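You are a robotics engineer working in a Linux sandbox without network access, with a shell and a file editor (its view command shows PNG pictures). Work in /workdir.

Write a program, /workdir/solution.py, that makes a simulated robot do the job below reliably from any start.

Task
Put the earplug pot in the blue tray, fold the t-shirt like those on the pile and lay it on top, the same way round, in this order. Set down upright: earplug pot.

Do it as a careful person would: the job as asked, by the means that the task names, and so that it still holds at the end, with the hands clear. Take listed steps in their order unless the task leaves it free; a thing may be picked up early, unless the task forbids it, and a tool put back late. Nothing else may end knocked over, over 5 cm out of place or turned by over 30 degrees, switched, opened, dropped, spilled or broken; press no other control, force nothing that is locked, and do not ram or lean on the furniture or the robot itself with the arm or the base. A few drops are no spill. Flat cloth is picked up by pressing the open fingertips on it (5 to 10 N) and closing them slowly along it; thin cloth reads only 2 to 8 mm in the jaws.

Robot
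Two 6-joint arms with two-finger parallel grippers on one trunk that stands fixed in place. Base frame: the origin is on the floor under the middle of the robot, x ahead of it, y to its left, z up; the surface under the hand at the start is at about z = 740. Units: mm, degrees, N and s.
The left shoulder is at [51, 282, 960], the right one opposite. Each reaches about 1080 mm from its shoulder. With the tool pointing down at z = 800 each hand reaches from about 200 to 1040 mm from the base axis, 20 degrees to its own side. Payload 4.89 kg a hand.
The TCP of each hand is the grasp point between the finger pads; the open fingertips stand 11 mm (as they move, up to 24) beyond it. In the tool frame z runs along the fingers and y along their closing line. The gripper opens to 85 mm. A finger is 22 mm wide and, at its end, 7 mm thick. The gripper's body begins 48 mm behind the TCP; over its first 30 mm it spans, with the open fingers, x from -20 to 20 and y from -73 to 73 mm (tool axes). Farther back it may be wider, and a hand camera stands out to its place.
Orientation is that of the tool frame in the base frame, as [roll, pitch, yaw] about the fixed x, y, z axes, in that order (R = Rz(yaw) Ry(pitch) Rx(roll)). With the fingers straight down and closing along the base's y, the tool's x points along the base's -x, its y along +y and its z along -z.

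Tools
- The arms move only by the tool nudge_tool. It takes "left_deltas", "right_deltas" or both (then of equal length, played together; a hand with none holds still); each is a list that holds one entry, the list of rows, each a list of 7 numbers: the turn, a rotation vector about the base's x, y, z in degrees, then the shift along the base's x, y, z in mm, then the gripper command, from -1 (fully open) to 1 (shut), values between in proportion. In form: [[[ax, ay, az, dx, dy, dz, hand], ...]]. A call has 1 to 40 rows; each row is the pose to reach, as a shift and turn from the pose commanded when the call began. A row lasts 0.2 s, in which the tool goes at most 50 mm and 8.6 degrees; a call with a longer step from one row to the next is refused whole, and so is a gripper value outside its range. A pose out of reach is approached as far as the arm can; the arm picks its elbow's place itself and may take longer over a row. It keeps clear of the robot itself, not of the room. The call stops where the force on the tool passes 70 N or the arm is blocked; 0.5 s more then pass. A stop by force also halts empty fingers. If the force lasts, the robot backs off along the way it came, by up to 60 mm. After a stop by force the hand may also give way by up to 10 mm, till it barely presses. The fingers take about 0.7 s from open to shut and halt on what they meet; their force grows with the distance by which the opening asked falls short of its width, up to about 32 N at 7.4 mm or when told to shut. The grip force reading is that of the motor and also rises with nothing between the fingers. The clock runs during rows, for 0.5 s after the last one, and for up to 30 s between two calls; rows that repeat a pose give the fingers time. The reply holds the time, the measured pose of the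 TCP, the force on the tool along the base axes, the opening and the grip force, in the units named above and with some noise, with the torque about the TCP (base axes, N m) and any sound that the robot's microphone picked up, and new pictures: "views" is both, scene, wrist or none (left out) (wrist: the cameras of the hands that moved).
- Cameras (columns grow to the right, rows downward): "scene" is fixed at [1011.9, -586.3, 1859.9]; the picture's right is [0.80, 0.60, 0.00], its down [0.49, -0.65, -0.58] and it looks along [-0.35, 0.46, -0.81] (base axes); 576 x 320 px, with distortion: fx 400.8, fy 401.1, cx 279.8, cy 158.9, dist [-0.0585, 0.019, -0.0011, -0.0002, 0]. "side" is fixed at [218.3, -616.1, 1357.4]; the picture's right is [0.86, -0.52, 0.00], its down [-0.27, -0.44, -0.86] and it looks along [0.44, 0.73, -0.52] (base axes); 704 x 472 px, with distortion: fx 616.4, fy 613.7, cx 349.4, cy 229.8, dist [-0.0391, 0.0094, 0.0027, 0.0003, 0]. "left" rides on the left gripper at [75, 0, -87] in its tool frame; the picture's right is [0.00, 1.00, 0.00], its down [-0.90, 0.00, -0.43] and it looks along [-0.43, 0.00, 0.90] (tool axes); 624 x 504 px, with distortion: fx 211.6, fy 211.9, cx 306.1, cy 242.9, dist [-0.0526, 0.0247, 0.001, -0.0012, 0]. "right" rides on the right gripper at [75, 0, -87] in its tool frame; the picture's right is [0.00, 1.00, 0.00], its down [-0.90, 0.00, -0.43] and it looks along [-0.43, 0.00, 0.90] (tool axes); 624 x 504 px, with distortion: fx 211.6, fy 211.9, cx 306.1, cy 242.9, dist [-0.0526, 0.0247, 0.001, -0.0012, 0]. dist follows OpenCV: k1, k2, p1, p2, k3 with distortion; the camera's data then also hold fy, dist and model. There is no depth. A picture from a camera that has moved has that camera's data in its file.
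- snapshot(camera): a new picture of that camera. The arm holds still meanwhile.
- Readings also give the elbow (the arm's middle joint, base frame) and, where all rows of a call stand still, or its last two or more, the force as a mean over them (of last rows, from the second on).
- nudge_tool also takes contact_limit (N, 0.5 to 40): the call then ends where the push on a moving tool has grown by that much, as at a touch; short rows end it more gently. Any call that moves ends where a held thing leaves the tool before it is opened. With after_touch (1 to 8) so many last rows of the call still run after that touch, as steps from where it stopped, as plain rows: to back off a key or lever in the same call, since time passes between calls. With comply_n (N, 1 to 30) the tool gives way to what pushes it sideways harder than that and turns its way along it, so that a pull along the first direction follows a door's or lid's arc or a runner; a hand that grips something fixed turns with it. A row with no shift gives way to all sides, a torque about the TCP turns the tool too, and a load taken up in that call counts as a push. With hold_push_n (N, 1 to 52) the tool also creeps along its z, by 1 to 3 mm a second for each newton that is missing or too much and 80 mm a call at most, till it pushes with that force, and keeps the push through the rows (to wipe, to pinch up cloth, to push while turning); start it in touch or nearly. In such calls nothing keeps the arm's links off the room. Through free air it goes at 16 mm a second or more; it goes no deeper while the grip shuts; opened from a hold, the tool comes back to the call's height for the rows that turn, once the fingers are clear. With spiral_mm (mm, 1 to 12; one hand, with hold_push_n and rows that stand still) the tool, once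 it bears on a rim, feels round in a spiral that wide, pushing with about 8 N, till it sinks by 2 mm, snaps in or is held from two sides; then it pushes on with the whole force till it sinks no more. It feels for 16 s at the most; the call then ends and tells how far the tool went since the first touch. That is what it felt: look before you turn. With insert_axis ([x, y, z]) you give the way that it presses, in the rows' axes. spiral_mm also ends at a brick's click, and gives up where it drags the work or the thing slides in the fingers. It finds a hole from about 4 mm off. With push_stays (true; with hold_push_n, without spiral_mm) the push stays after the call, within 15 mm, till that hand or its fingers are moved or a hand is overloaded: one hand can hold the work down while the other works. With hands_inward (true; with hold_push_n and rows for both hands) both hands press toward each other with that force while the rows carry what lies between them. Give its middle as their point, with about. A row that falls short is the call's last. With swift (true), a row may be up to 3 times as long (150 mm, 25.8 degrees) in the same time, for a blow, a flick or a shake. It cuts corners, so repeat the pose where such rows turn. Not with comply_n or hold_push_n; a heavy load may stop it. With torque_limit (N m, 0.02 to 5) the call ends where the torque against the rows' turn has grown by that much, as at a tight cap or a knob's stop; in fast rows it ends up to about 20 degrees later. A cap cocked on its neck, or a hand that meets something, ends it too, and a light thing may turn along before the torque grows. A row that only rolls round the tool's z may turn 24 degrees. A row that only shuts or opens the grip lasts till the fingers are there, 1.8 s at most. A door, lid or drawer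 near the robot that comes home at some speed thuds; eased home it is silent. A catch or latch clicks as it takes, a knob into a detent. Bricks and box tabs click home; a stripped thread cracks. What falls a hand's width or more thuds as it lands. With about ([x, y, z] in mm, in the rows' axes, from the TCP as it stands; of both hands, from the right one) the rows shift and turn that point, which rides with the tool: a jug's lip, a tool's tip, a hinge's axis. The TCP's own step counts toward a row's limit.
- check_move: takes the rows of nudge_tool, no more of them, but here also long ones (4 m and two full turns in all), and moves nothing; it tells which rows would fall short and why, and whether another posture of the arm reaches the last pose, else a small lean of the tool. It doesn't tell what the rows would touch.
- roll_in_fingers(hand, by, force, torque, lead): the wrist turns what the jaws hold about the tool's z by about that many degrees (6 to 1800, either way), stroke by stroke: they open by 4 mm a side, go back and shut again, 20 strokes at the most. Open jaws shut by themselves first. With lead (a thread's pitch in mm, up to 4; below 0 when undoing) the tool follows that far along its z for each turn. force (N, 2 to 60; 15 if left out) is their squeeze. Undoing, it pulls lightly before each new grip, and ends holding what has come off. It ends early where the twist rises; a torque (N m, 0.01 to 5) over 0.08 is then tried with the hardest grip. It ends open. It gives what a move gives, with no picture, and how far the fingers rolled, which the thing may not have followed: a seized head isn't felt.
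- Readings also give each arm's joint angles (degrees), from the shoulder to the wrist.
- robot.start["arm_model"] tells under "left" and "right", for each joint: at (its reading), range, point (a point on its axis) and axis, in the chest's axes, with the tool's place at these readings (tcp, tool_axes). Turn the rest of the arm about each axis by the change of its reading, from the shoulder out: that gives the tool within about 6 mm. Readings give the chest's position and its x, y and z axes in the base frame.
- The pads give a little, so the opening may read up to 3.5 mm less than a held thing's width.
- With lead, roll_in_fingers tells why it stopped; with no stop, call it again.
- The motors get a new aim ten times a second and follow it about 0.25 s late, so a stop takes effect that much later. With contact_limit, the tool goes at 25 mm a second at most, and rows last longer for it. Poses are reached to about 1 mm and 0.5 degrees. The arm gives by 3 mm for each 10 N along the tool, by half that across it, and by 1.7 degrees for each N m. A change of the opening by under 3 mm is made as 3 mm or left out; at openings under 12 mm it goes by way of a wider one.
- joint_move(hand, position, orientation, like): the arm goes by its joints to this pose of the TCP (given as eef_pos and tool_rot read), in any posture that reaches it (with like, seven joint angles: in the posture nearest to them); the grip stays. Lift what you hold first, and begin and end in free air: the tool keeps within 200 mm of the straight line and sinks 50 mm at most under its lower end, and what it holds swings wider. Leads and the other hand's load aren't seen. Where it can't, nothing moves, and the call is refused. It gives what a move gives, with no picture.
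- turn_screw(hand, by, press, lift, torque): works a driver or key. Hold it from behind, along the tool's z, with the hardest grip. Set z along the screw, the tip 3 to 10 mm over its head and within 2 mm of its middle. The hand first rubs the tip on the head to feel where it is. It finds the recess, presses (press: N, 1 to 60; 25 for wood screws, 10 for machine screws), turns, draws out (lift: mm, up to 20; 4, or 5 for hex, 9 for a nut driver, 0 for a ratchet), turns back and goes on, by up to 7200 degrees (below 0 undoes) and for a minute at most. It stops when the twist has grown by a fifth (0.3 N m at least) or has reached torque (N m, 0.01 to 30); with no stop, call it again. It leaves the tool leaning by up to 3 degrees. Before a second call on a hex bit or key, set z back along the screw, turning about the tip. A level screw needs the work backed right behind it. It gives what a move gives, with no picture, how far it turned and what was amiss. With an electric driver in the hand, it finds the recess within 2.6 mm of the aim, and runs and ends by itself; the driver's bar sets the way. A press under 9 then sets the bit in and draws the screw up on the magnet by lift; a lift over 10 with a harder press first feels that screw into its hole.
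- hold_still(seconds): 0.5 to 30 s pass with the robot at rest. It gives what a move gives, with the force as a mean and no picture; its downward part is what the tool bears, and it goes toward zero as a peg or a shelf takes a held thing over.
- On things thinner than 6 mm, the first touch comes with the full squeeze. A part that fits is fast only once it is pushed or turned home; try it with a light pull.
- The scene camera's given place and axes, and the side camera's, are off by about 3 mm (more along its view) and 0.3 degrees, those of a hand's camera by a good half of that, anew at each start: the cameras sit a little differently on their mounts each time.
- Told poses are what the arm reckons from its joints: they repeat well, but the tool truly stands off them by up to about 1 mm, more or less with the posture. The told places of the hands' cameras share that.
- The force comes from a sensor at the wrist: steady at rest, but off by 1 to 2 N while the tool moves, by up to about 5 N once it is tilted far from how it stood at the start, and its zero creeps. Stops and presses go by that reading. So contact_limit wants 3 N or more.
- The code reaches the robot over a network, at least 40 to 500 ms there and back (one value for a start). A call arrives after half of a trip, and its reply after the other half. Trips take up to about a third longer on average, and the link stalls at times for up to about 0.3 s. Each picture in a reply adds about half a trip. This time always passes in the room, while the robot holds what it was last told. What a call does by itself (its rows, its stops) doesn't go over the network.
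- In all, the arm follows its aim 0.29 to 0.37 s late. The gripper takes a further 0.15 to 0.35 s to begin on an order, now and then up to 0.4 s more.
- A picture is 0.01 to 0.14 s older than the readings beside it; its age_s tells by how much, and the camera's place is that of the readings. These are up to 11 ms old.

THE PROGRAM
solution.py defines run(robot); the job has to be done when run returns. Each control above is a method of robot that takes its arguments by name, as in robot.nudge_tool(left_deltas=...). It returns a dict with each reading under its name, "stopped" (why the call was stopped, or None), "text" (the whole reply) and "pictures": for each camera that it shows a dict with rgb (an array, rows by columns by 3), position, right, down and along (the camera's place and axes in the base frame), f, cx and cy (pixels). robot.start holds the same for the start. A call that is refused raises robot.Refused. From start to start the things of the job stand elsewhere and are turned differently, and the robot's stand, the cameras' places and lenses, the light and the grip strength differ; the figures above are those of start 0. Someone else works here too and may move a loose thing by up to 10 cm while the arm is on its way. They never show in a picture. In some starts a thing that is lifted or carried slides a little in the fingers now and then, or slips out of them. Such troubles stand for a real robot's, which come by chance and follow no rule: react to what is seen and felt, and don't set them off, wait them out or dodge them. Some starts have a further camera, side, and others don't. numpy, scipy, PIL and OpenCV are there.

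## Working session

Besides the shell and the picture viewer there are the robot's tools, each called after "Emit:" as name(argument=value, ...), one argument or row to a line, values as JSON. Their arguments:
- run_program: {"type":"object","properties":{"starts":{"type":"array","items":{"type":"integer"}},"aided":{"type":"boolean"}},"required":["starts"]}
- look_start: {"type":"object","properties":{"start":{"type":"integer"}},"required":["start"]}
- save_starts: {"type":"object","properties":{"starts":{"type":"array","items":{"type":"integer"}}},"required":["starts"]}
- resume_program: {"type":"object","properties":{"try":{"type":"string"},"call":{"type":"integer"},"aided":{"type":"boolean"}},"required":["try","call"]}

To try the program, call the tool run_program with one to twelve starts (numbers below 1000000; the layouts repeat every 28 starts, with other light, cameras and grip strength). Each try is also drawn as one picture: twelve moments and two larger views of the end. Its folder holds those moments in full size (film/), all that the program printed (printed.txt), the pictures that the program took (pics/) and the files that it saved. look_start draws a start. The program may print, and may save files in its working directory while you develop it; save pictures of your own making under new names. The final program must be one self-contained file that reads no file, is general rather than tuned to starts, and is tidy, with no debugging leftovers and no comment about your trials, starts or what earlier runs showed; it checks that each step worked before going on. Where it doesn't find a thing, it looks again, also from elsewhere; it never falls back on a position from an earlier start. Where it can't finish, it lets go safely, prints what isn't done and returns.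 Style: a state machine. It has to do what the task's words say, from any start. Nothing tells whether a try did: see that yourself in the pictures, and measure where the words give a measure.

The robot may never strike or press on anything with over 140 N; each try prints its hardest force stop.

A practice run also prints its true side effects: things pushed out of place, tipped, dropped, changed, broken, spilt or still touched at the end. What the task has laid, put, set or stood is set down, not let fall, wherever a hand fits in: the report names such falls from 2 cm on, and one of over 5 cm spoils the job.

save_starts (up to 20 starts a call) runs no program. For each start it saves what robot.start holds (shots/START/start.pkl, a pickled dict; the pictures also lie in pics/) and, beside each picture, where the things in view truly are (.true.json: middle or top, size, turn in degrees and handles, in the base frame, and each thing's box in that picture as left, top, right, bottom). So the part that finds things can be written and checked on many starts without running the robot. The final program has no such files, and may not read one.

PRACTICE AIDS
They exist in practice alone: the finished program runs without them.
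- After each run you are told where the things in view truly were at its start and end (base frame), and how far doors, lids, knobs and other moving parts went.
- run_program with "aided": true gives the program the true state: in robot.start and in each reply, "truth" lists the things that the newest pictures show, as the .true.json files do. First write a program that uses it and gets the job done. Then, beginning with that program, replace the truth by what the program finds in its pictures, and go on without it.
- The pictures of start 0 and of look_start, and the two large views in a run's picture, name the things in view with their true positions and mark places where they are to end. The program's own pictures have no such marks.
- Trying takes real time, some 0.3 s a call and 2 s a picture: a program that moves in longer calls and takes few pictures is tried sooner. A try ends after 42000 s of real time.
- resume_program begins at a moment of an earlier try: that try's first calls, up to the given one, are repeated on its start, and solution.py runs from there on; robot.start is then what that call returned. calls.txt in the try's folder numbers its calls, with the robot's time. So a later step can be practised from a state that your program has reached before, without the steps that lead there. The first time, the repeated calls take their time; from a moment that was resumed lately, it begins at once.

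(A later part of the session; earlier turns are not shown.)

```bash
cd /workdir/dev; cat f/c_job.py
```

```text
# The job

class Unfinished(Exception):
    """The job can't go on."""


class Job:
    """The state machine: each state is a method that does one step, checks it and gives the next state."""

    def __init__(self, robot):
        self.arms = Arms(robot)
        self.done = dict.fromkeys((POT, FOLD, LAY), False)
        self.scene = self.eye = self.spread = self.outline = self.bench_from = None
        self.pile = self.pile_size = self.pile_top = None
        self.pot = self.tray = self.pot_goal = None
        self.shirt = self.pull_to = self.pack = self.pack_size = None
        self.pot_lean, self.side, self.trail = 0, -1, {}

    @property
    def pile_edge(self):
        return square(self.pile, *np.add(self.pile_size, 16))

    def room(self, points):
        """How far the points keep from pile and tray."""
        return min(gap(points, self.pile_edge), gap(points, square(self.tray, TRAY_WIDTH, TRAY_WIDTH)))

    # Looking round

    def look(self, xy, height):
        """Takes pictures with the left hand over xy and the right one over the pile."""
        goals = {"left": eye_over("left", xy, height), "right": eye_over("right", self.pile.origin - [30, 0], 420)}
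        self.arms.travel(goals, views="both")
        self.scene = self.arms.picture("scene")

    def search(self):
        """Gives the pictures at hand, then those from one lookout after another."""
        yield self.arms.pictures()
        for places in LOOKOUTS:
            self.arms.travel({hand: eye_over(hand, xy, 450) for hand, xy in zip(HANDS, places)}, views="both")
            yield self.arms.pictures()

    def measure_pile(self):
        """Takes the pile's place and size from the right hand's picture; tells whether it shows a pile."""
        pic = self.arms.picture("right")
        outline = nearest_outline(pic, self.pile_top - 14, self.pile.origin)
        if outline is None or fill(outline) < 0.85 or not 30e3 < area(outline) < 80e3:
            return False
        frame = collar_first(pic, box_of(outline, self.pile.yaw)[0], self.pile_top - 4)
        if frame is not None:
            self.pile, *self.pile_size = box_of(outline, frame.yaw)
        return frame is not None

    def survey(self):
        """Finds the open shirt and the pile, and the pile's height from two sides."""
        for pics in self.search():
            for place, self.spread in find_piles(pics)[:2]:
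                self.eye = np.array([self.spread[:, 0].max() - 310, centroid(self.spread)[1]])
                self.arms.travel({"right": eye_over("right", place - [30, 160], 420)}, views="wrist")
                aside = self.arms.picture("right")
                outline = nearest_outline(aside, TABLE_Z + 45, place)
                self.pile = Frame(centroid(outline) if outline is not None and area(outline) < PILE_AREA else place, 0)
                self.look(self.eye, 520)
                level = print_level([aside, self.arms.picture("right")], self.pile)
                if level:
                    self.pile_top = level + 4
                    if self.measure_pile():
                        return self.seek_pot
        raise Unfinished("the open t-shirt or the pile can't be found")

    # The pot

    def in_tray(self, xy):
        return np.abs(self.tray.local(xy)).max() < TRAY_WIDTH / 2 - 14

    def pot_is_placed(self):
        return self.pot.stands and self.in_tray(self.pot.xy)

    def holds_pot(self):
        return abs(self.arms.width("right") - POT_WIDTH) < 3.5

    def carrying_height(self, xy):
        """How high the pot's underside has to be on its way to xy."""
        passes_pile = gap(np.linspace(self.pot.xy, xy, 12), self.pile_edge) < 35
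        return 12 + (self.pile_top if passes_pile else TABLE_Z + TRAY_HEIGHT)

    def standing_grip(self, xy, foot, width):
        """The right hand at a standing pot: leaning if its reach asks that, else turned to where there is room."""
        def merit(yaw):
            fingers = Frame(xy, yaw).world([(0, -60), (0, -40), (0, 40), (0, 60)])
            return min(self.room(fingers), 25) - 0.1 * abs(yaw)

        if self.pot_lean:
            radial = bearing(xy - SHOULDER_AXIS["right"])
            turn = attitude(radial, self.pot_lean * heading(radial))
        else:
            turn = attitude(0 if self.in_tray(xy) else max(np.arange(-90, 91, 10.0), key=merit))
        return Way(xy, foot + 35, turn, width).along(18)

    def free_place(self):
        """Where and how the pot has to lie for the hand to have the reach and the room to stand it up."""
        def cost(pot):
            hand = Frame(pot.xy, pot.lying).world([(u, 0) for u in (-220, -110, 0, 120)])
            far = max(stretch("right", aslant(pot, lean)) for lean in (30, -60))
            off_cloth = max(gap(xy, self.spread) for xy in hand[:3])
            return max(0, far - 770) + max(0, 90 - self.room(hand)) + 0.3 * off_cloth

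        spots = level_grid(Frame(centroid(self.spread) - [60, 160], 0), 80, 120, 40)[0]
        return min((Pot(xy, bearing(SHOULDER_AXIS["right"] - xy) + aside) for xy in spots for aside in (0, 25, 50, 65)),
                   key=cost)

    def pot_ways(self):
        """Where the right hand grips the pot from above; for a lying one also where it lays it at the free place."""
        pot = self.pot
        if pot.stands:
            for self.pot_lean in (0, 15, 25, 35):
                ways = (self.standing_grip(xy, TABLE_Z, 0) for xy in (pot.xy, self.tray.origin))
                if all(stretch("right", way) < FARTHEST - 5 for way in ways):
                    break
            return self.standing_grip(pot.xy, TABLE_Z, 66), None
        place = self.free_place()
        turn = np.clip(wrap(place.lying - pot.lying), -120, 120)
        xy, yaw, floor = pot.xy, closing_yaw(pot.lying + 90, 40 - turn / 2), TABLE_Z
        if self.in_tray(xy):
            fingers = self.tray.local(square(Frame(xy, yaw), 22, 66))
            beyond = fingers - np.clip(fingers, 10 - TRAY_WIDTH / 2, TRAY_WIDTH / 2 - 10)
            xy, floor = xy - (beyond.max(0) + beyond.min(0)) @ self.tray.axes, floor + TRAY_FLOOR
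        grip = reaching("right", xy, floor + 8, yaw, width=52)
        return grip, grip.but(xy=place.xy, z=TABLE_Z + 9, turn=Rotation.from_euler("z", turn, degrees=True) * grip.turn)

    def seek_pot(self):
        """Finds pot and tray; that step is done once the pot stands in the tray."""
        self.pot = self.tray = None
        for pics in self.search():
            self.pot, self.tray = self.pot or find_pot(pics), self.tray or find_tray(pics)
            if self.pot and self.tray:
                self.done[POT] = self.pot_is_placed()
                if not self.done[POT]:
                    return self.aim_at_pot
                return self.view_shirt if self.shirt is None else None
        raise Unfinished("the earplug pot or the blue tray can't be found")

    def aim_at_pot(self):
        """Comes down to the pot in two steps, looking after each whether it is still there."""
        arms = self.arms
        for near in (False, True):
            way = self.pot_ways()[0]
            if near:
                arms.move({"right": [way.along(-50)]}, speed=100, views="wrist")
            else:
                arms.travel({"left": eye_over("left", LOOKOUTS[0][0], 450), "right": way.along(-70)}, views="both")
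            expected, self.pot = self.pot, find_pot(arms.pictures())
            if self.pot is None or self.pot_is_placed():
                return self.seek_pot
            if distance(self.pot.xy, expected.xy) > (5 if near else 15) or self.pot.stands != expected.stands:
                return self.aim_at_pot
        return self.grip_pot

    def grip_pot(self):
        """Grips the pot; one that lies at the free place is gripped aslant, to be stood up."""
        way, self.pot_goal = self.pot_ways()
        if not self.pot.stands:
            place = self.free_place()
            if distance(self.pot.xy, place.xy) < 50 and abs(wrap(place.lying - self.pot.lying)) < 25:
                way, self.pot_goal = aslant(self.pot, 30), aslant(place, -60)
                self.arms.travel({"right": way.along(-50)})
        if self.arms.move({"right": [way]}, speed=25, contact_limit=6):
            self.arms.move({"right": [way.but(width=POT_GRIP)] * 3}, grip_speed=60)
            if self.holds_pot():
                return self.carry_pot if self.pot.stands else self.right_pot
        return self.leave_pot

    def right_pot(self):
        """Takes the lying pot to the free place, or turns it upright there."""
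        self.pot_goal = self.pot_goal.but(width=POT_GRIP)
        lift = (0, 0, self.carrying_height(self.pot_goal.tip[:2]) - TABLE_Z)
        self.arms.move({"right": [self.arms.now("right").but(shift=lift), self.pot_goal.but(shift=lift)]}, speed=150)
        return self.set_pot if self.holds_pot() else self.leave_pot

    def carry_pot(self):
        """Brings the pot over the tray, looking whether that is still there."""
        arms, foot = self.arms, self.carrying_height(self.tray.origin)
        path = [arms.now("right").but(shift=(0, 0, foot - TABLE_Z))]
        for _ in range(5):
            path.append(self.standing_grip(self.tray.origin, foot, POT_GRIP))
            if not (arms.move({"right": path}, speed=150, views="both") and self.holds_pot()):
                break
            path, seen = [], find_tray(arms.pictures())
            if seen:
                moved, self.tray = distance(seen.origin, self.tray.origin), seen
                if moved < 10:
                    break
        self.pot_goal = self.standing_grip(self.tray.origin, TABLE_Z + TRAY_FLOOR, POT_GRIP)
        return self.set_pot if self.holds_pot() else self.leave_pot

    def set_pot(self):
        """Lowers the pot till it is felt to rest."""
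        self.arms.move({"right": [self.pot_goal.but(shift=(0, 0, TRAY_HEIGHT + 4))]}, speed=100)
        self.arms.move({"right": [self.pot_goal.but(shift=(0, 0, -12))]}, speed=25, contact_limit=4)
        return self.leave_pot

    def leave_pot(self):
        """Opens and rises; the pictures from there show how the pot was left."""
        now = self.arms.now("right")
        opened = now.but(width=max(now.width, POT_WIDTH + 13))
        self.arms.move({"right": [opened] * 4 + [opened.but(shift=(0, 0, 75))]}, speed=120, grip_speed=50, views="both")
        return self.seek_pot

    # Handling cloth

    def holds_cloth(self, hands):
        return all(0.9 < self.arms.width(hand) < 25 for hand in hands)

    def pinch(self, grips, opening, top):
        """Pinches edges of the cloth, unless it has moved since the last look; tells whether the hands hold it.

        grips gives for each hand the inner pad's place, the bearing out of the cloth, the yaw and the lean.
        The inner pad stays where it is pressed on, and the outer one sweeps the edge up to it.
        """
        arms, paths = self.arms, {}
        for hand, (xy, outward, yaw, lean) in grips.items():
            way = reaching(hand, xy + heading(outward) * opening / 2, TABLE_Z, yaw, lean, opening).but(z=top + 3)
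            paths[hand] = [way.but(z=TABLE_Z + 95), way]
        if arms.move(paths, views="scene") and shifted(self.scene, arms.picture("scene")) < 0.03:
            for hand, (_, outward, _, _) in grips.items():
                way = arms.now(hand)
                paths[hand] = [way] * 4 + [way.but(shift=[*heading(outward) * (2 - opening / 2), 0], width=0)] * 2
            arms.move(paths, grip_speed=24, hold_push_n=6)
            self.trail = {hand: [arms.now(hand).but(z=top + 8)] for hand in grips}
            if self.holds_cloth(grips):
                return True
        self.release(grips, opening)
        return False

    def carry(self, paths, final=False, **options):
        """Moves the pinched cloth, leaving out waypoints that a hand falls short of; tells whether it got there.

        If the cloth slips or a hand is held up, takes it back the way it came and lets go.
        A final move, one that ends with letting go, counts as made once most of it is.
        """
        arms, first, total = self.arms, 0, max(map(len, paths.values()))
        while first < total:
            arms.move({hand: path[first:] for hand, path in paths.items()}, **options)
            away = [[distance(way.tip, arms.now(hand).tip) for way in path] for hand, path in paths.items()]
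            passed = int(np.sum(away, axis=0).argmin())
            if arms.reply["stopped"] or not self.holds_cloth(paths):
                if final and passed > 0.7 * total:
                    break
                arms.move({hand: (self.trail[hand] + path[:passed])[::-1] for hand, path in paths.items()}, speed=150)
                self.release(paths, 36)
                return False
            first = max(first, passed) + 2
        for hand, path in paths.items():
            self.trail[hand] += path
        return True

    def release(self, hands, width, away=(0, 0)):
        """Opens and backs out, then shuts to feel whether cloth clings to a finger; if so, lays it down again."""
        down = {hand: self.arms.now(hand) for hand in hands}
        for more in (0, 8, 20):
            paths = {}
            for hand, way in down.items():
                opened = way.but(width=width + more)
                aside = within_reach(hand, opened.but(shift=[*away, 4]))
                out = within_reach(hand, aside.along(-50))
                paths[hand] = [way] * (more > 0) + [opened, opened, aside, out] + [out.but(width=0)] * 3
            self.arms.move(paths, speed=110, grip_speed=70)
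            down = {hand: way.but(width=0) for hand, way in down.items() if self.holds_cloth([hand])}
            if not down:
                break

    def see_cloth(self, xy, height, z):
        """Takes the shirt's outline near xy from the left hand's camera; from other places too, till it shows whole."""
        seen = []
        for shift, rise in (((0, 0), 0), ((70, 0), 40), ((0, 90), 40), ((-60, -60), 60)):
            self.look(np.add(xy, shift), height + rise)
            pic = self.arms.picture("left")
            outlines = [o for o in cloth_outlines(pic, z) if area(o) > 25e3 and gap(centroid(o), self.pile_edge) > 40]
            if outlines:
                outline = min(outlines, key=lambda o: distance(centroid(o), xy))
                seen.append((cut_off(pic, outline, z), outline))
                if seen[-1][0] < 0.015:
                    break
        if not seen:
            raise Unfinished("the t-shirt can't be found")
        self.outline = min(seen, key=lambda sight: sight[0])[1]

    def see_pack(self):
        """Measures the folded shirt on the bench; its frame points to the ragged end, that of the collar."""
        self.see_cloth(self.pack.origin - [20, 0], 400, TABLE_Z + 9)
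        frame, length, width = box_of(self.outline, self.pack.yaw)
        ragged = [raggedness(self.outline, frame.moved((0, 0), 90 * k), min(length, width)) for k in range(4)]
< truncated lines 292-312 >
...* turn < pull + 0.1]
        return placed(*min(choices, key=cost))

    def side_grips(self):
        """Where the hands take what still lies open of this side, in the shirt's frame, with the way out of it."""
        shirt, side, grips = self.shirt, self.side, {}
        uv = shirt.frame.local(self.outline)
        upper, lower = shirt.cuff(side)
        edges = {"left": (upper + 0.35 * (lower - upper), bearing(upper - lower) + 90 * side, uv[:, 0] > 280),
                 "right": (np.array([20, side * shirt.half_width]), 90 * side, uv[:, 0] < 130)}
        for hand, (edge, outward, zone) in edges.items():
            if abs(gap(edge, uv)) > 14:
                edge, outward = uv[zone][(side * uv[zone, 1]).argmax()], 90 * side
            if side * edge[1] > self.pile_size[1] / 2 + 30:
                grips[hand] = edge - heading(outward) * EDGE_INSET, outward
        return grips

    def view_shirt(self):
        """Measures the open shirt and plans its folds."""
        self.see_cloth(self.eye, 520, TABLE_Z + 2.5)
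        self.shirt = FlatShirt(self.outline)
        if self.shirt.asymmetry > 12:
            raise Unfinished("the t-shirt doesn't lie open and flat")
        self.bench_from = bench_edge(self.arms.picture("left"), self.shirt.frame)
        self.side, self.pull_to = -1, self.within_reach_of_both()
        return self.fold_side

    def fold_side(self):
        """Folds one side over the back, by cuff and hem corner; the first also pulls the shirt within reach."""
        frame, target, side, grips = self.shirt.frame, self.pull_to, self.side, self.side_grips()
        yaws = {hand: closing_yaw(outward, 0) for hand, (_, outward) in grips.items()}
        if not self.pinch({hand: (frame.world(uv), frame.yaw + outward, frame.yaw + yaws[hand], (0, 0))
                           for hand, (uv, outward) in grips.items()}, 34, TABLE_Z + 2):
            return self.view_shirt if target else self.check_side
        if target and distance(target.origin, frame.origin) > 3:
            paths = {}
            for hand, (uv, _) in grips.items():
                xy = target.world(uv + [0, side * (8 if hand == "right" else 2)])
                paths[hand] = [self.arms.now(hand).but(z=TABLE_Z + 9),
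                               reaching(hand, xy, TABLE_Z + 9, target.yaw + yaws[hand])]
            if not self.carry(paths, speed=100):
                return self.view_shirt
            frame = self.shirt.frame = target
            self.trail = {hand: path[-1:] for hand, path in paths.items()}
        self.pull_to, paths = None, {hand: [] for hand in grips}
        for hand, (uv, _) in grips.items():
            line = self.pile_size[1] / 2 + FOLD_LINES[side][hand]
            flap = max(side * uv[1] - line, 20)
            land = 13 if hand == "right" else 15 if side < 0 else 23
            for outside, done in swing(14):
                xy = frame.world((uv[0], side * (line + flap * outside + 6 * done)))
                z = TABLE_Z + 5 + land * done + (0.95 * flap - 4) * (1 - abs(outside) ** 1.5)
                lean = frame.axes[1] * side * 30 * done
                paths[hand].append(reaching(hand, xy, z, frame.yaw + yaws[hand] * outside, lean))
        if self.carry(paths, final=True):
            self.release(grips, 26)
        return self.check_side

    def check_side(self):
        """Looks where the shirt lies now and whether the side is folded in."""
        shirt = self.shirt
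        self.see_cloth(shirt.frame.world((190, 0)), 520, TABLE_Z + 4)
        shirt.follow(self.outline, shirt.shape[:, 1] > -60 if self.side < 0 else np.abs(shirt.shape[:, 1]) < 85)
        if self.side_grips():
            return self.fold_side
        if self.side > 0:
            return self.fold_half
        self.side = 1
        return self.fold_side

    def strip_in_hand(self, strip, hem, shoulders, width):
        """The strip's frame, turned about the hem to where each hand's camera shows the shoulder on its side."""
        offsets = [edge_offset(self.arms.picture(hand), strip.moved((shoulders, across)))
                   for hand, across in zip(HANDS, (width / 2, -width / 2))]
        offsets = [offset for offset in offsets if offset is not None] or [0.0]
        return strip.moved((hem, 0), bearing((shoulders - hem, np.mean(offsets)))).moved((-hem, 0))

    def fold_half(self):
        """Lays the hem on the shoulders, first pulling the strip nearer if they are out of reach.

        A pulled strip may swing round, so the hands look for the shoulders again from the top of their way.
        """
        strip, length, width = box_of(self.outline, self.shirt.frame.yaw)
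        u, v = strip.local(self.outline).T
        aside = np.ptp(v[u < u.min() + 60]) / 2 - EDGE_INSET
        grips = {hand: np.array([np.median(u[(u < 0) & (np.abs(v - across) < 12)]) + EDGE_INSET, across])
                 for hand, across in zip(HANDS, (aside, -aside))}
        yaws, tilt = {"left": strip.yaw - 90, "right": strip.yaw + 90}, strip.axes[0] * 5
        hem, land = np.mean([uv[0] for uv in grips.values()]), u.max() - HEM_SHORT - EDGE_INSET
        self.pack = strip.moved((u.max() - length / 4, 0))
        if not self.pinch({hand: (strip.world(uv), strip.yaw + 180, yaws[hand], tilt) for hand, uv in grips.items()},
                          36, TABLE_Z + 4):
            return self.check_half

        def landing(pull):
            return Way(strip.world((land - pull, -aside)), TABLE_Z + 30, attitude(90, (0, 18)))

        pull = next((pull for pull in range(0, 250, 5) if stretch("right", landing(pull)) < FARTHEST - 10), 250)
        if pull:
            paths = {hand: [self.arms.now(hand).but(z=TABLE_Z + 12),
                            reaching(hand, strip.world(uv - [pull + 6, 0]), TABLE_Z + 16, yaws[hand], tilt)]
                     for hand, uv in grips.items()}
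            if not self.carry(paths, speed=110):
                return self.check_half
            strip, self.pack = strip.moved((-pull, 0)), self.pack.moved((-pull, 0))

        def arc(hand, steps, seen):
            start, flap = strip.world(grips[hand]), (land - grips[hand][0]) / 2
            end = seen.world((land + grips[hand][0] - seen.local(start)[0], grips[hand][1]))
            amend = end - strip.world((land, grips[hand][1]))
            lean = strip.axes[1] * (14 if hand == "right" else 0) - 3 * tilt
            return [reaching(hand, start + strip.axes[0] * flap * (1 - outside) + amend * max(0, -outside),
                             TABLE_Z + 12 + 16 * done + 0.88 * flap * (1 - abs(outside) ** 1.4), yaws[hand],
                             tilt + lean * done) for outside, done in steps]

        if self.carry({hand: arc(hand, swing(20)[:10], strip) for hand in HANDS}, views="wrist"):
            seen = self.strip_in_hand(strip, hem, u.max() - 90, width)
            if self.carry({hand: arc(hand, swing(20)[10:], seen) for hand in HANDS}, final=True):
                self.release(grips, 28)
        return self.check_half

    def check_half(self):
        """Looks whether the shirt is now square and of the pile's size."""
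        self.see_pack()
        if self.pack_size[0] > 0.8 * self.shirt.length:
            return self.fold_half
        misfit = np.abs(np.subtract(self.pack_size, self.pile_size) - (8, -8)).max()
        self.done[FOLD] = misfit < NEAT and fill(self.outline) > 0.8
        return self.turn_round

    # Laying the shirt on the pile

    @staticmethod
    def lay_grips(frame, u, spread):
        """The hands' places, in a folded shirt's frame, on a line across it."""
        places = sorted((np.array([u, v]) for v in (spread, -spread)), key=lambda uv: -frame.world(uv)[1])
        return dict(zip(HANDS, places))

    def turn_round(self):
        """Turns the shirt under the open fingertips, so that it will tip over onto the pile the right way round."""
        arms, pack, yaw = self.arms, self.pack, self.pile.yaw + 180

        def far(frame):
            xy = frame.world(self.lay_grips(frame, -125, LAY_SPREAD)["right"])
            return stretch("right", Way(xy, TABLE_Z, attitude(90, (-7, 12))))

        def cost(xy):
            room = min(self.room(xy), xy[0] - self.bench_from + 30)
            return distance(xy, pack.origin) + 10 * max(0, 185 - room) + 8 * max(0, far(Frame(xy, yaw)) - 775)

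        if abs(wrap(yaw - pack.yaw)) < 25 and far(pack) < FARTHEST + 48:
            return self.lift_pack
        place = min(level_grid(Frame(pack.origin - [100, 0], 0), 150, 100, 10)[0], key=cost)
        turn = 1.04 * ((yaw - pack.yaw + 90) % 360 - 90)
        first = -130 * np.clip(turn / 150, 0, 1)
        start = Way(pack.origin, TABLE_Z + 9, attitude(first), OPEN)
        midway = arms.now("left").towards(start, 0.5).but(z=TABLE_Z + 190)
        if arms.move({"left": [midway, start.but(z=TABLE_Z + 70), start]}):
            now = arms.now("left")
            path = [now.but(xy=now.tip[:2] + (place - pack.origin) * min(1, 2 * t), turn=attitude(first + turn * t))
                    for t in np.linspace(0, 1, 27)]
            arms.move({"left": [now] * 4 + path}, spin=42, hold_push_n=7)
            self.pack = Frame(place, pack.yaw + turn)
        self.see_pack()
        return self.turn_round

    def lift_pack(self):
        """Looks whether the pile is still in its place, then takes the shirt by its fold and lifts it till it hangs.

        The hands take it square to the line from the fold's middle to the collar, so that it hangs straight.
        """
        self.measure_pile()
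        u, v = self.pack.local(self.outline).T
        fold = np.mean([np.median(u[(u < 0) & (np.abs(v - at) < 10)]) for at in (LAY_SPREAD, -LAY_SPREAD)])
        skew = bearing((self.pack_size[0], collar_offset(self.outline, self.pack)))
        pack = self.pack.moved((fold, 0), np.clip(skew, -4, 4))
        grips, paths = {}, {}
        for hand, uv in self.lay_grips(pack, FOLD_INSET, LAY_SPREAD).items():
            yaw, inward = closing_yaw(pack.yaw, -90 if hand == "left" else 90), -np.sign(uv[1]) * pack.axes[1]
            lean = 7 * pack.axes[0] + GRIP_LEAN[hand] * inward
            grips[hand] = pack.world(uv), pack.yaw + 180, yaw, lean
            paths[hand] = [reaching(hand, pack.world(uv + [ahead, 0]), TABLE_Z + rise, yaw, lean + tuck * inward)
                           for ahead, rise, tuck in ((0, 35, 0), (50, 120, TUCK), (110, self.hang + 20, TUCK))]
        if self.pinch(grips, FOLD_INSET + 12, TABLE_Z + 9) and self.carry(paths, speed=150):
            return self.lay_pack
        self.see_pack()
        return self.turn_round

    @property
    def hang(self):
        """How far the lifted shirt hangs below the fingertips."""
        return self.pack_size[0] - FOLD_INSET + 8

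    def over_pile(self, hand, u, height, lean=0.0, laden=True):
        """One of the two hands side by side over the pile, closing along it; lean is towards the collar."""
        pile = self.pile
        uv = self.lay_grips(pile, u, LAY_SPREAD + LAY_STRETCH)[hand]
        aside = -np.sign(uv[1]) * (GRIP_LEAN[hand] + TUCK) if laden else 0.0
        yaw = closing_yaw(pile.yaw, -90 if hand == "left" else 90)
        return reaching(hand, pile.world(uv), self.pile_top + height, yaw, (lean, aside) @ pile.axes)

    def lay_pack(self):
        """Brings the hanging shirt past the pile's collar edge and draws it back over the pile, face up."""
        high, low = self.hang + 28, self.hang - 15
        first, last = self.pile_size[0] / 2 + 20, LAY_END - self.pack_size[0] / 2
        while first > 0 and not all(in_reach(hand, self.over_pile(hand, first, high)) for hand in HANDS):
            first -= 4
        to_pile, down = {}, {}
        for hand in HANDS:
            up, there = self.arms.now(hand).but(z=self.pile_top + high), self.over_pile(hand, first, high)
            eased = (1 - np.cos(np.linspace(0, np.pi, 17))) / 2
            to_pile[hand] = [within_reach(hand, up.towards(there, share)) for share in eased] + [there]
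            down[hand] = [self.over_pile(hand, first + (last - first) * t, 24 + (low - 24) * (1 - t ** 1.35), 25 * t)
                          for t in np.linspace(0, 1, 15)]
        if self.carry(to_pile) and self.carry(down, final=True, speed=120):
            self.release(HANDS, 40, -self.pile.axes[0] * 25)
            return self.pat_pack
        self.see_pack()
        return self.turn_round

    def pat_pack(self):
        """Pats the fold flat, which the grips leave standing up; each pat ends where the fingertips feel the pile."""
        arms, clear = self.arms, self.pile_top + 62
        for inset, width in PATS:
            u = inset - self.pack_size[0] / 2
            down = {hand: self.over_pile(hand, u, 4, laden=False).but(width=width) for hand in HANDS}
            if arms.move({hand: [arms.now(hand).over(clear), way.over(clear)] for hand, way in down.items()}):
                arms.move({hand: [way] for hand, way in down.items()}, speed=25, contact_limit=4)
                arms.move({hand: [way.over(clear)] for hand, way in down.items()}, speed=100)
        return self.check_pile

    def check_pile(self):
        """Looks whether the shirt lies on the pile face up, the same way round and within its edges."""
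        pile, top = self.pile, self.pile_top
        self.look(self.eye, 480)
        pic = self.arms.picture("right")
        facing, printed = collar_first(pic, pile, top + 18), print_frame(pic, pile, top + 18)
        if facing is None or abs(wrap(facing.yaw - pile.yaw)) > 45:
            raise Unfinished("the t-shirt doesn't lie on the pile face up and the same way round")
        beyond = np.abs(pile.local(nearest_outline(pic, top + 12, pile.origin))).max(0) - np.add(self.pile_size, 8) / 2
        self.done[LAY] = beyond.max() < NEAT and distance(printed.origin, pile.origin) < NEAT + 10
        return self.seek_pot

    def let_go(self):
        """Sets down what the hands still hold, and lifts them clear."""
        arms = self.arms
        laden = [hand for hand in HANDS if arms.grip(hand) > 3 and 0.9 < arms.width(hand) < 40]
        if laden:
            arms.move({hand: [arms.now(hand).but(z=TABLE_Z + 8)] for hand in laden}, speed=25, contact_limit=4)
        opened = {hand: arms.now(hand).but(width=max(arms.width(hand), 50)) for hand in HANDS}
        arms.move({hand: [way, way, way.over(TABLE_Z + 200)] for hand, way in opened.items()})


def run(robot):
    job = Job(robot)
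    state, visits = job.survey, Counter()
    try:
        while state:
            name = state.__name__
            visits[name] += 1
            if visits[name] > (16 if name.endswith("pot") else 6):
                raise Unfinished(f"the step {name} keeps failing")
            state = state()
    except Exception as why:
        print("Stopped:", why)
        with suppress(robot.Refused):
            job.let_go()
    undone = [step for step, done in job.done.items() if not done]
    print("Not done: " + "; ".join(undone) + "." if undone else "Done.")
```

```bash
cd /workdir/dev; sed -n 285,315p f/c_job.py; cat f/mk.py; cat fin.py; cat obl.py; cat pk3.py; ls /workdir/runs | tail -15
```

```text
        self.outline = min(seen, key=lambda sight: sight[0])[1]

    def see_pack(self):
        """Measures the folded shirt on the bench; its frame points to the ragged end, that of the collar."""
        self.see_cloth(self.pack.origin - [20, 0], 400, TABLE_Z + 9)
        frame, length, width = box_of(self.outline, self.pack.yaw)
        ragged = [raggedness(self.outline, frame.moved((0, 0), 90 * k), min(length, width)) for k in range(4)]
        quarters = np.argmax(np.add(ragged, (1.5, 0, 0, 0))) if length < 300 else 0
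        self.pack, *self.pack_size = box_of(self.outline, frame.yaw + 90 * quarters)

    # Folding

    def within_reach_of_both(self):
        """Where to pull the shirt to, by its right side, so that the hands reach its left side and its hem."""
        shirt = self.shirt
        flank = shirt.shape[shirt.shape[:, 1] < -shirt.half_width + 8][::6] + [0, 22]

        def placed(pull, turn):
            return shirt.frame.moved((20, -shirt.half_width - pull), turn).moved((-20, shirt.half_width))

        def cost(choice):
            (pull, turn), frame = choice, placed(*choice)
            corner = stretch("right", Way(frame.world((20, shirt.half_width - 9)), TABLE_Z, attitude()))
            hem = stretch("left", Way(frame.world((9, 82)), TABLE_Z, attitude()))
            room = min(self.room(frame.world(flank)), frame.world((0, shirt.half_width))[0] - self.bench_from + 20)
            return pull + 6 * turn + 8 * max(0, corner - 770) + 3 * max(0, 195 - hem) + 10 * max(0, 30 - room)

        choices = [(pull, turn) for pull in range(0, 181, 10) for turn in range(0, 15, 2) if 5.9 * turn < pull + 0.1]
        return placed(*min(choices, key=cost))

    def side_grips(self):
# mk.py final | mk.py dev "{start: {CONST: value}}"
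import sys,pickle,os
d=os.path.dirname(os.path.abspath(__file__))
s=''.join(open(f'{d}/{f}').read() for f in ('a_see.py','b_move.py','c_job.py'))
long=[i+1 for i,l in enumerate(s.split('\n')) if len(l)>120]
if long: print('long lines',long)
if sys.argv[1]=='dev':
    rows={}
    for k,v in (eval(sys.argv[2]) if len(sys.argv)>2 else {}).items():
        st=pickle.load(open(f'/workdir/shots/{k}/start.pkl','rb'))
        rows[(round(float(st['left_eef_pos'][0]),1),round(float(st['right_eef_pos'][1]),1),round(float(st['pictures']['scene']['f']),1))]=v
    s+=open(f'{d}/inst.py').read()+f'_TABLE = {rows!r}\n'
    if os.path.exists(f'{d}/extra.py'): s+=open(f'{d}/extra.py').read()
open('/workdir/solution.py','w').write(s)
# usage: fin.py out.png RUN k k ... : top view after the first lay, with the pile's true outline (blue) and 25 mm limit (yellow)
import sys,glob,os,json
from geo import *
import vis,ev
def checks(run,k):
    out=[]; P=ev.pile_of(k)
    for f in sorted(glob.glob(f'/workdir/runs/{run}_start{k}/pics/*_left.png')):
        if os.path.exists(f.replace('left','right')):
            z=json.load(open(f.replace('.png','.json')))['position'][2]
            if abs(z-1220)<8: out.append(f.replace('left','right'))
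    return out
def view(run,k,z=815,n=0):
    P=ev.pile_of(k)
    p=loadpic(checks(run,k)[n]); g=np.arange(-165,165,1.0); U,V=np.meshgrid(-g,-g,indexing='ij')
    xy=P.world(np.stack([U,V],-1)); uv=np.nan_to_num(project(p,np.dstack([xy,np.full(U.shape,z)])),nan=-10).astype(np.float32)
    im=cv2.remap(p['rgb'],uv[...,0],uv[...,1],cv2.INTER_CUBIC)
    cv2.rectangle(im,(165-107,165-122),(165+107,165+122),(0,0,255),1); cv2.rectangle(im,(165-132,165-147),(165+132,165+147),(255,255,0),1)
    cv2.putText(im,f'{run} {k}',(4,12),0,.45,(255,255,255),1); return im
if __name__=='__main__':
    save(sys.argv[1],tile([view(sys.argv[2],int(k)) for k in sys.argv[3:]],4))
import sys,glob
from geo import *
import ev,crop
ims=[]
for k in map(int,sys.argv[3:]):
    P=ev.pile_of(k); run=f'{sys.argv[2]}_start{k}'
    fs=sorted(glob.glob(f'/workdir/runs/{run}/pics/*_side.png'))
    f=fs[-1] if len(fs)>1 else sorted(glob.glob(f'/workdir/runs/{run}/pics/*_scene.png'))[-1]
    ims.append(crop.crop(run,f.split('/')[-1][:-4],[*P.origin,800],200,440))
save(sys.argv[1],tile(ims,3))
# strip and first pack pictures with the true hem corners (dev logs)
from nk2 import *
from PIL import Image
run=sys.argv[1]; ks=sys.argv[2:]
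o=Image.new('RGB',(300*len(ks),520+330))
def top(p,fr,hu,hv,z):
    xy,sh=m.level_grid(fr,hu-.5,hv-.5,1); im=np.zeros((*sh,3),np.uint8)
    for r in range(0,sh[0],30):
        q=xy.reshape(*sh,2)[r:r+30]; im[r:r+30]=np.clip(m.sample(p,p['rgb'],q.reshape(-1,2),z).reshape(len(q),sh[1],3),0,255)
    return np.ascontiguousarray(im[::-1,::-1])
for i,k in enumerate(ks):
    d=f'/workdir/runs/{run}_start{k}'; L=open(d+'/log.txt').read().split('\n')
    side=[l for l in L if l.startswith('side')][-1]; pack=[l for l in L if l.startswith('pack')][0]
    strip=first=None
    for f in sorted(glob.glob(d+'/pics/*_left.png')):
        p=loadpic(f); O=[q for q in m.cloth_outlines(p,745) if 35e3<m.area(q)<115e3 and np.linalg.norm(m.centroid(q)-p['position'][:2])<170 and m.fill(q)>.8]
        if not O or p['position'][2]<1100: continue
        if m.area(O[0])>75e3: strip=p,O[0]
        elif strip and not first: first=p,O[0]
    fr=m.box_of(strip[1],0)[0]
    for (p,O),l,y0,hu,F in ((strip,side,0,260,fr),(first,pack,520,165,m.box_of(first[1],0)[0])):
        im=top(p,F,hu,150,747)
        for q,c in [(q,(0,0,255)) for q in ev.arr(l,'own')[:2]]+[(ev.arr(l,'nec'),(255,0,255))]:
            u,v=F.local(q); cv2.circle(im,(int(150-v),int(hu-u)),3,c,-1)
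        cv2.putText(im,k,(2,14),0,.5,(255,255,255)); o.paste(Image.fromarray(im),(300*i,y0))
o.save('o.png')
032_start180
032_start24
032_start25
032_start26
032_start27
034_start156
034_start163
034_start174
034_start179
034_start24
034_start26
034_start43
034_start45
034_start48
034_start97
```

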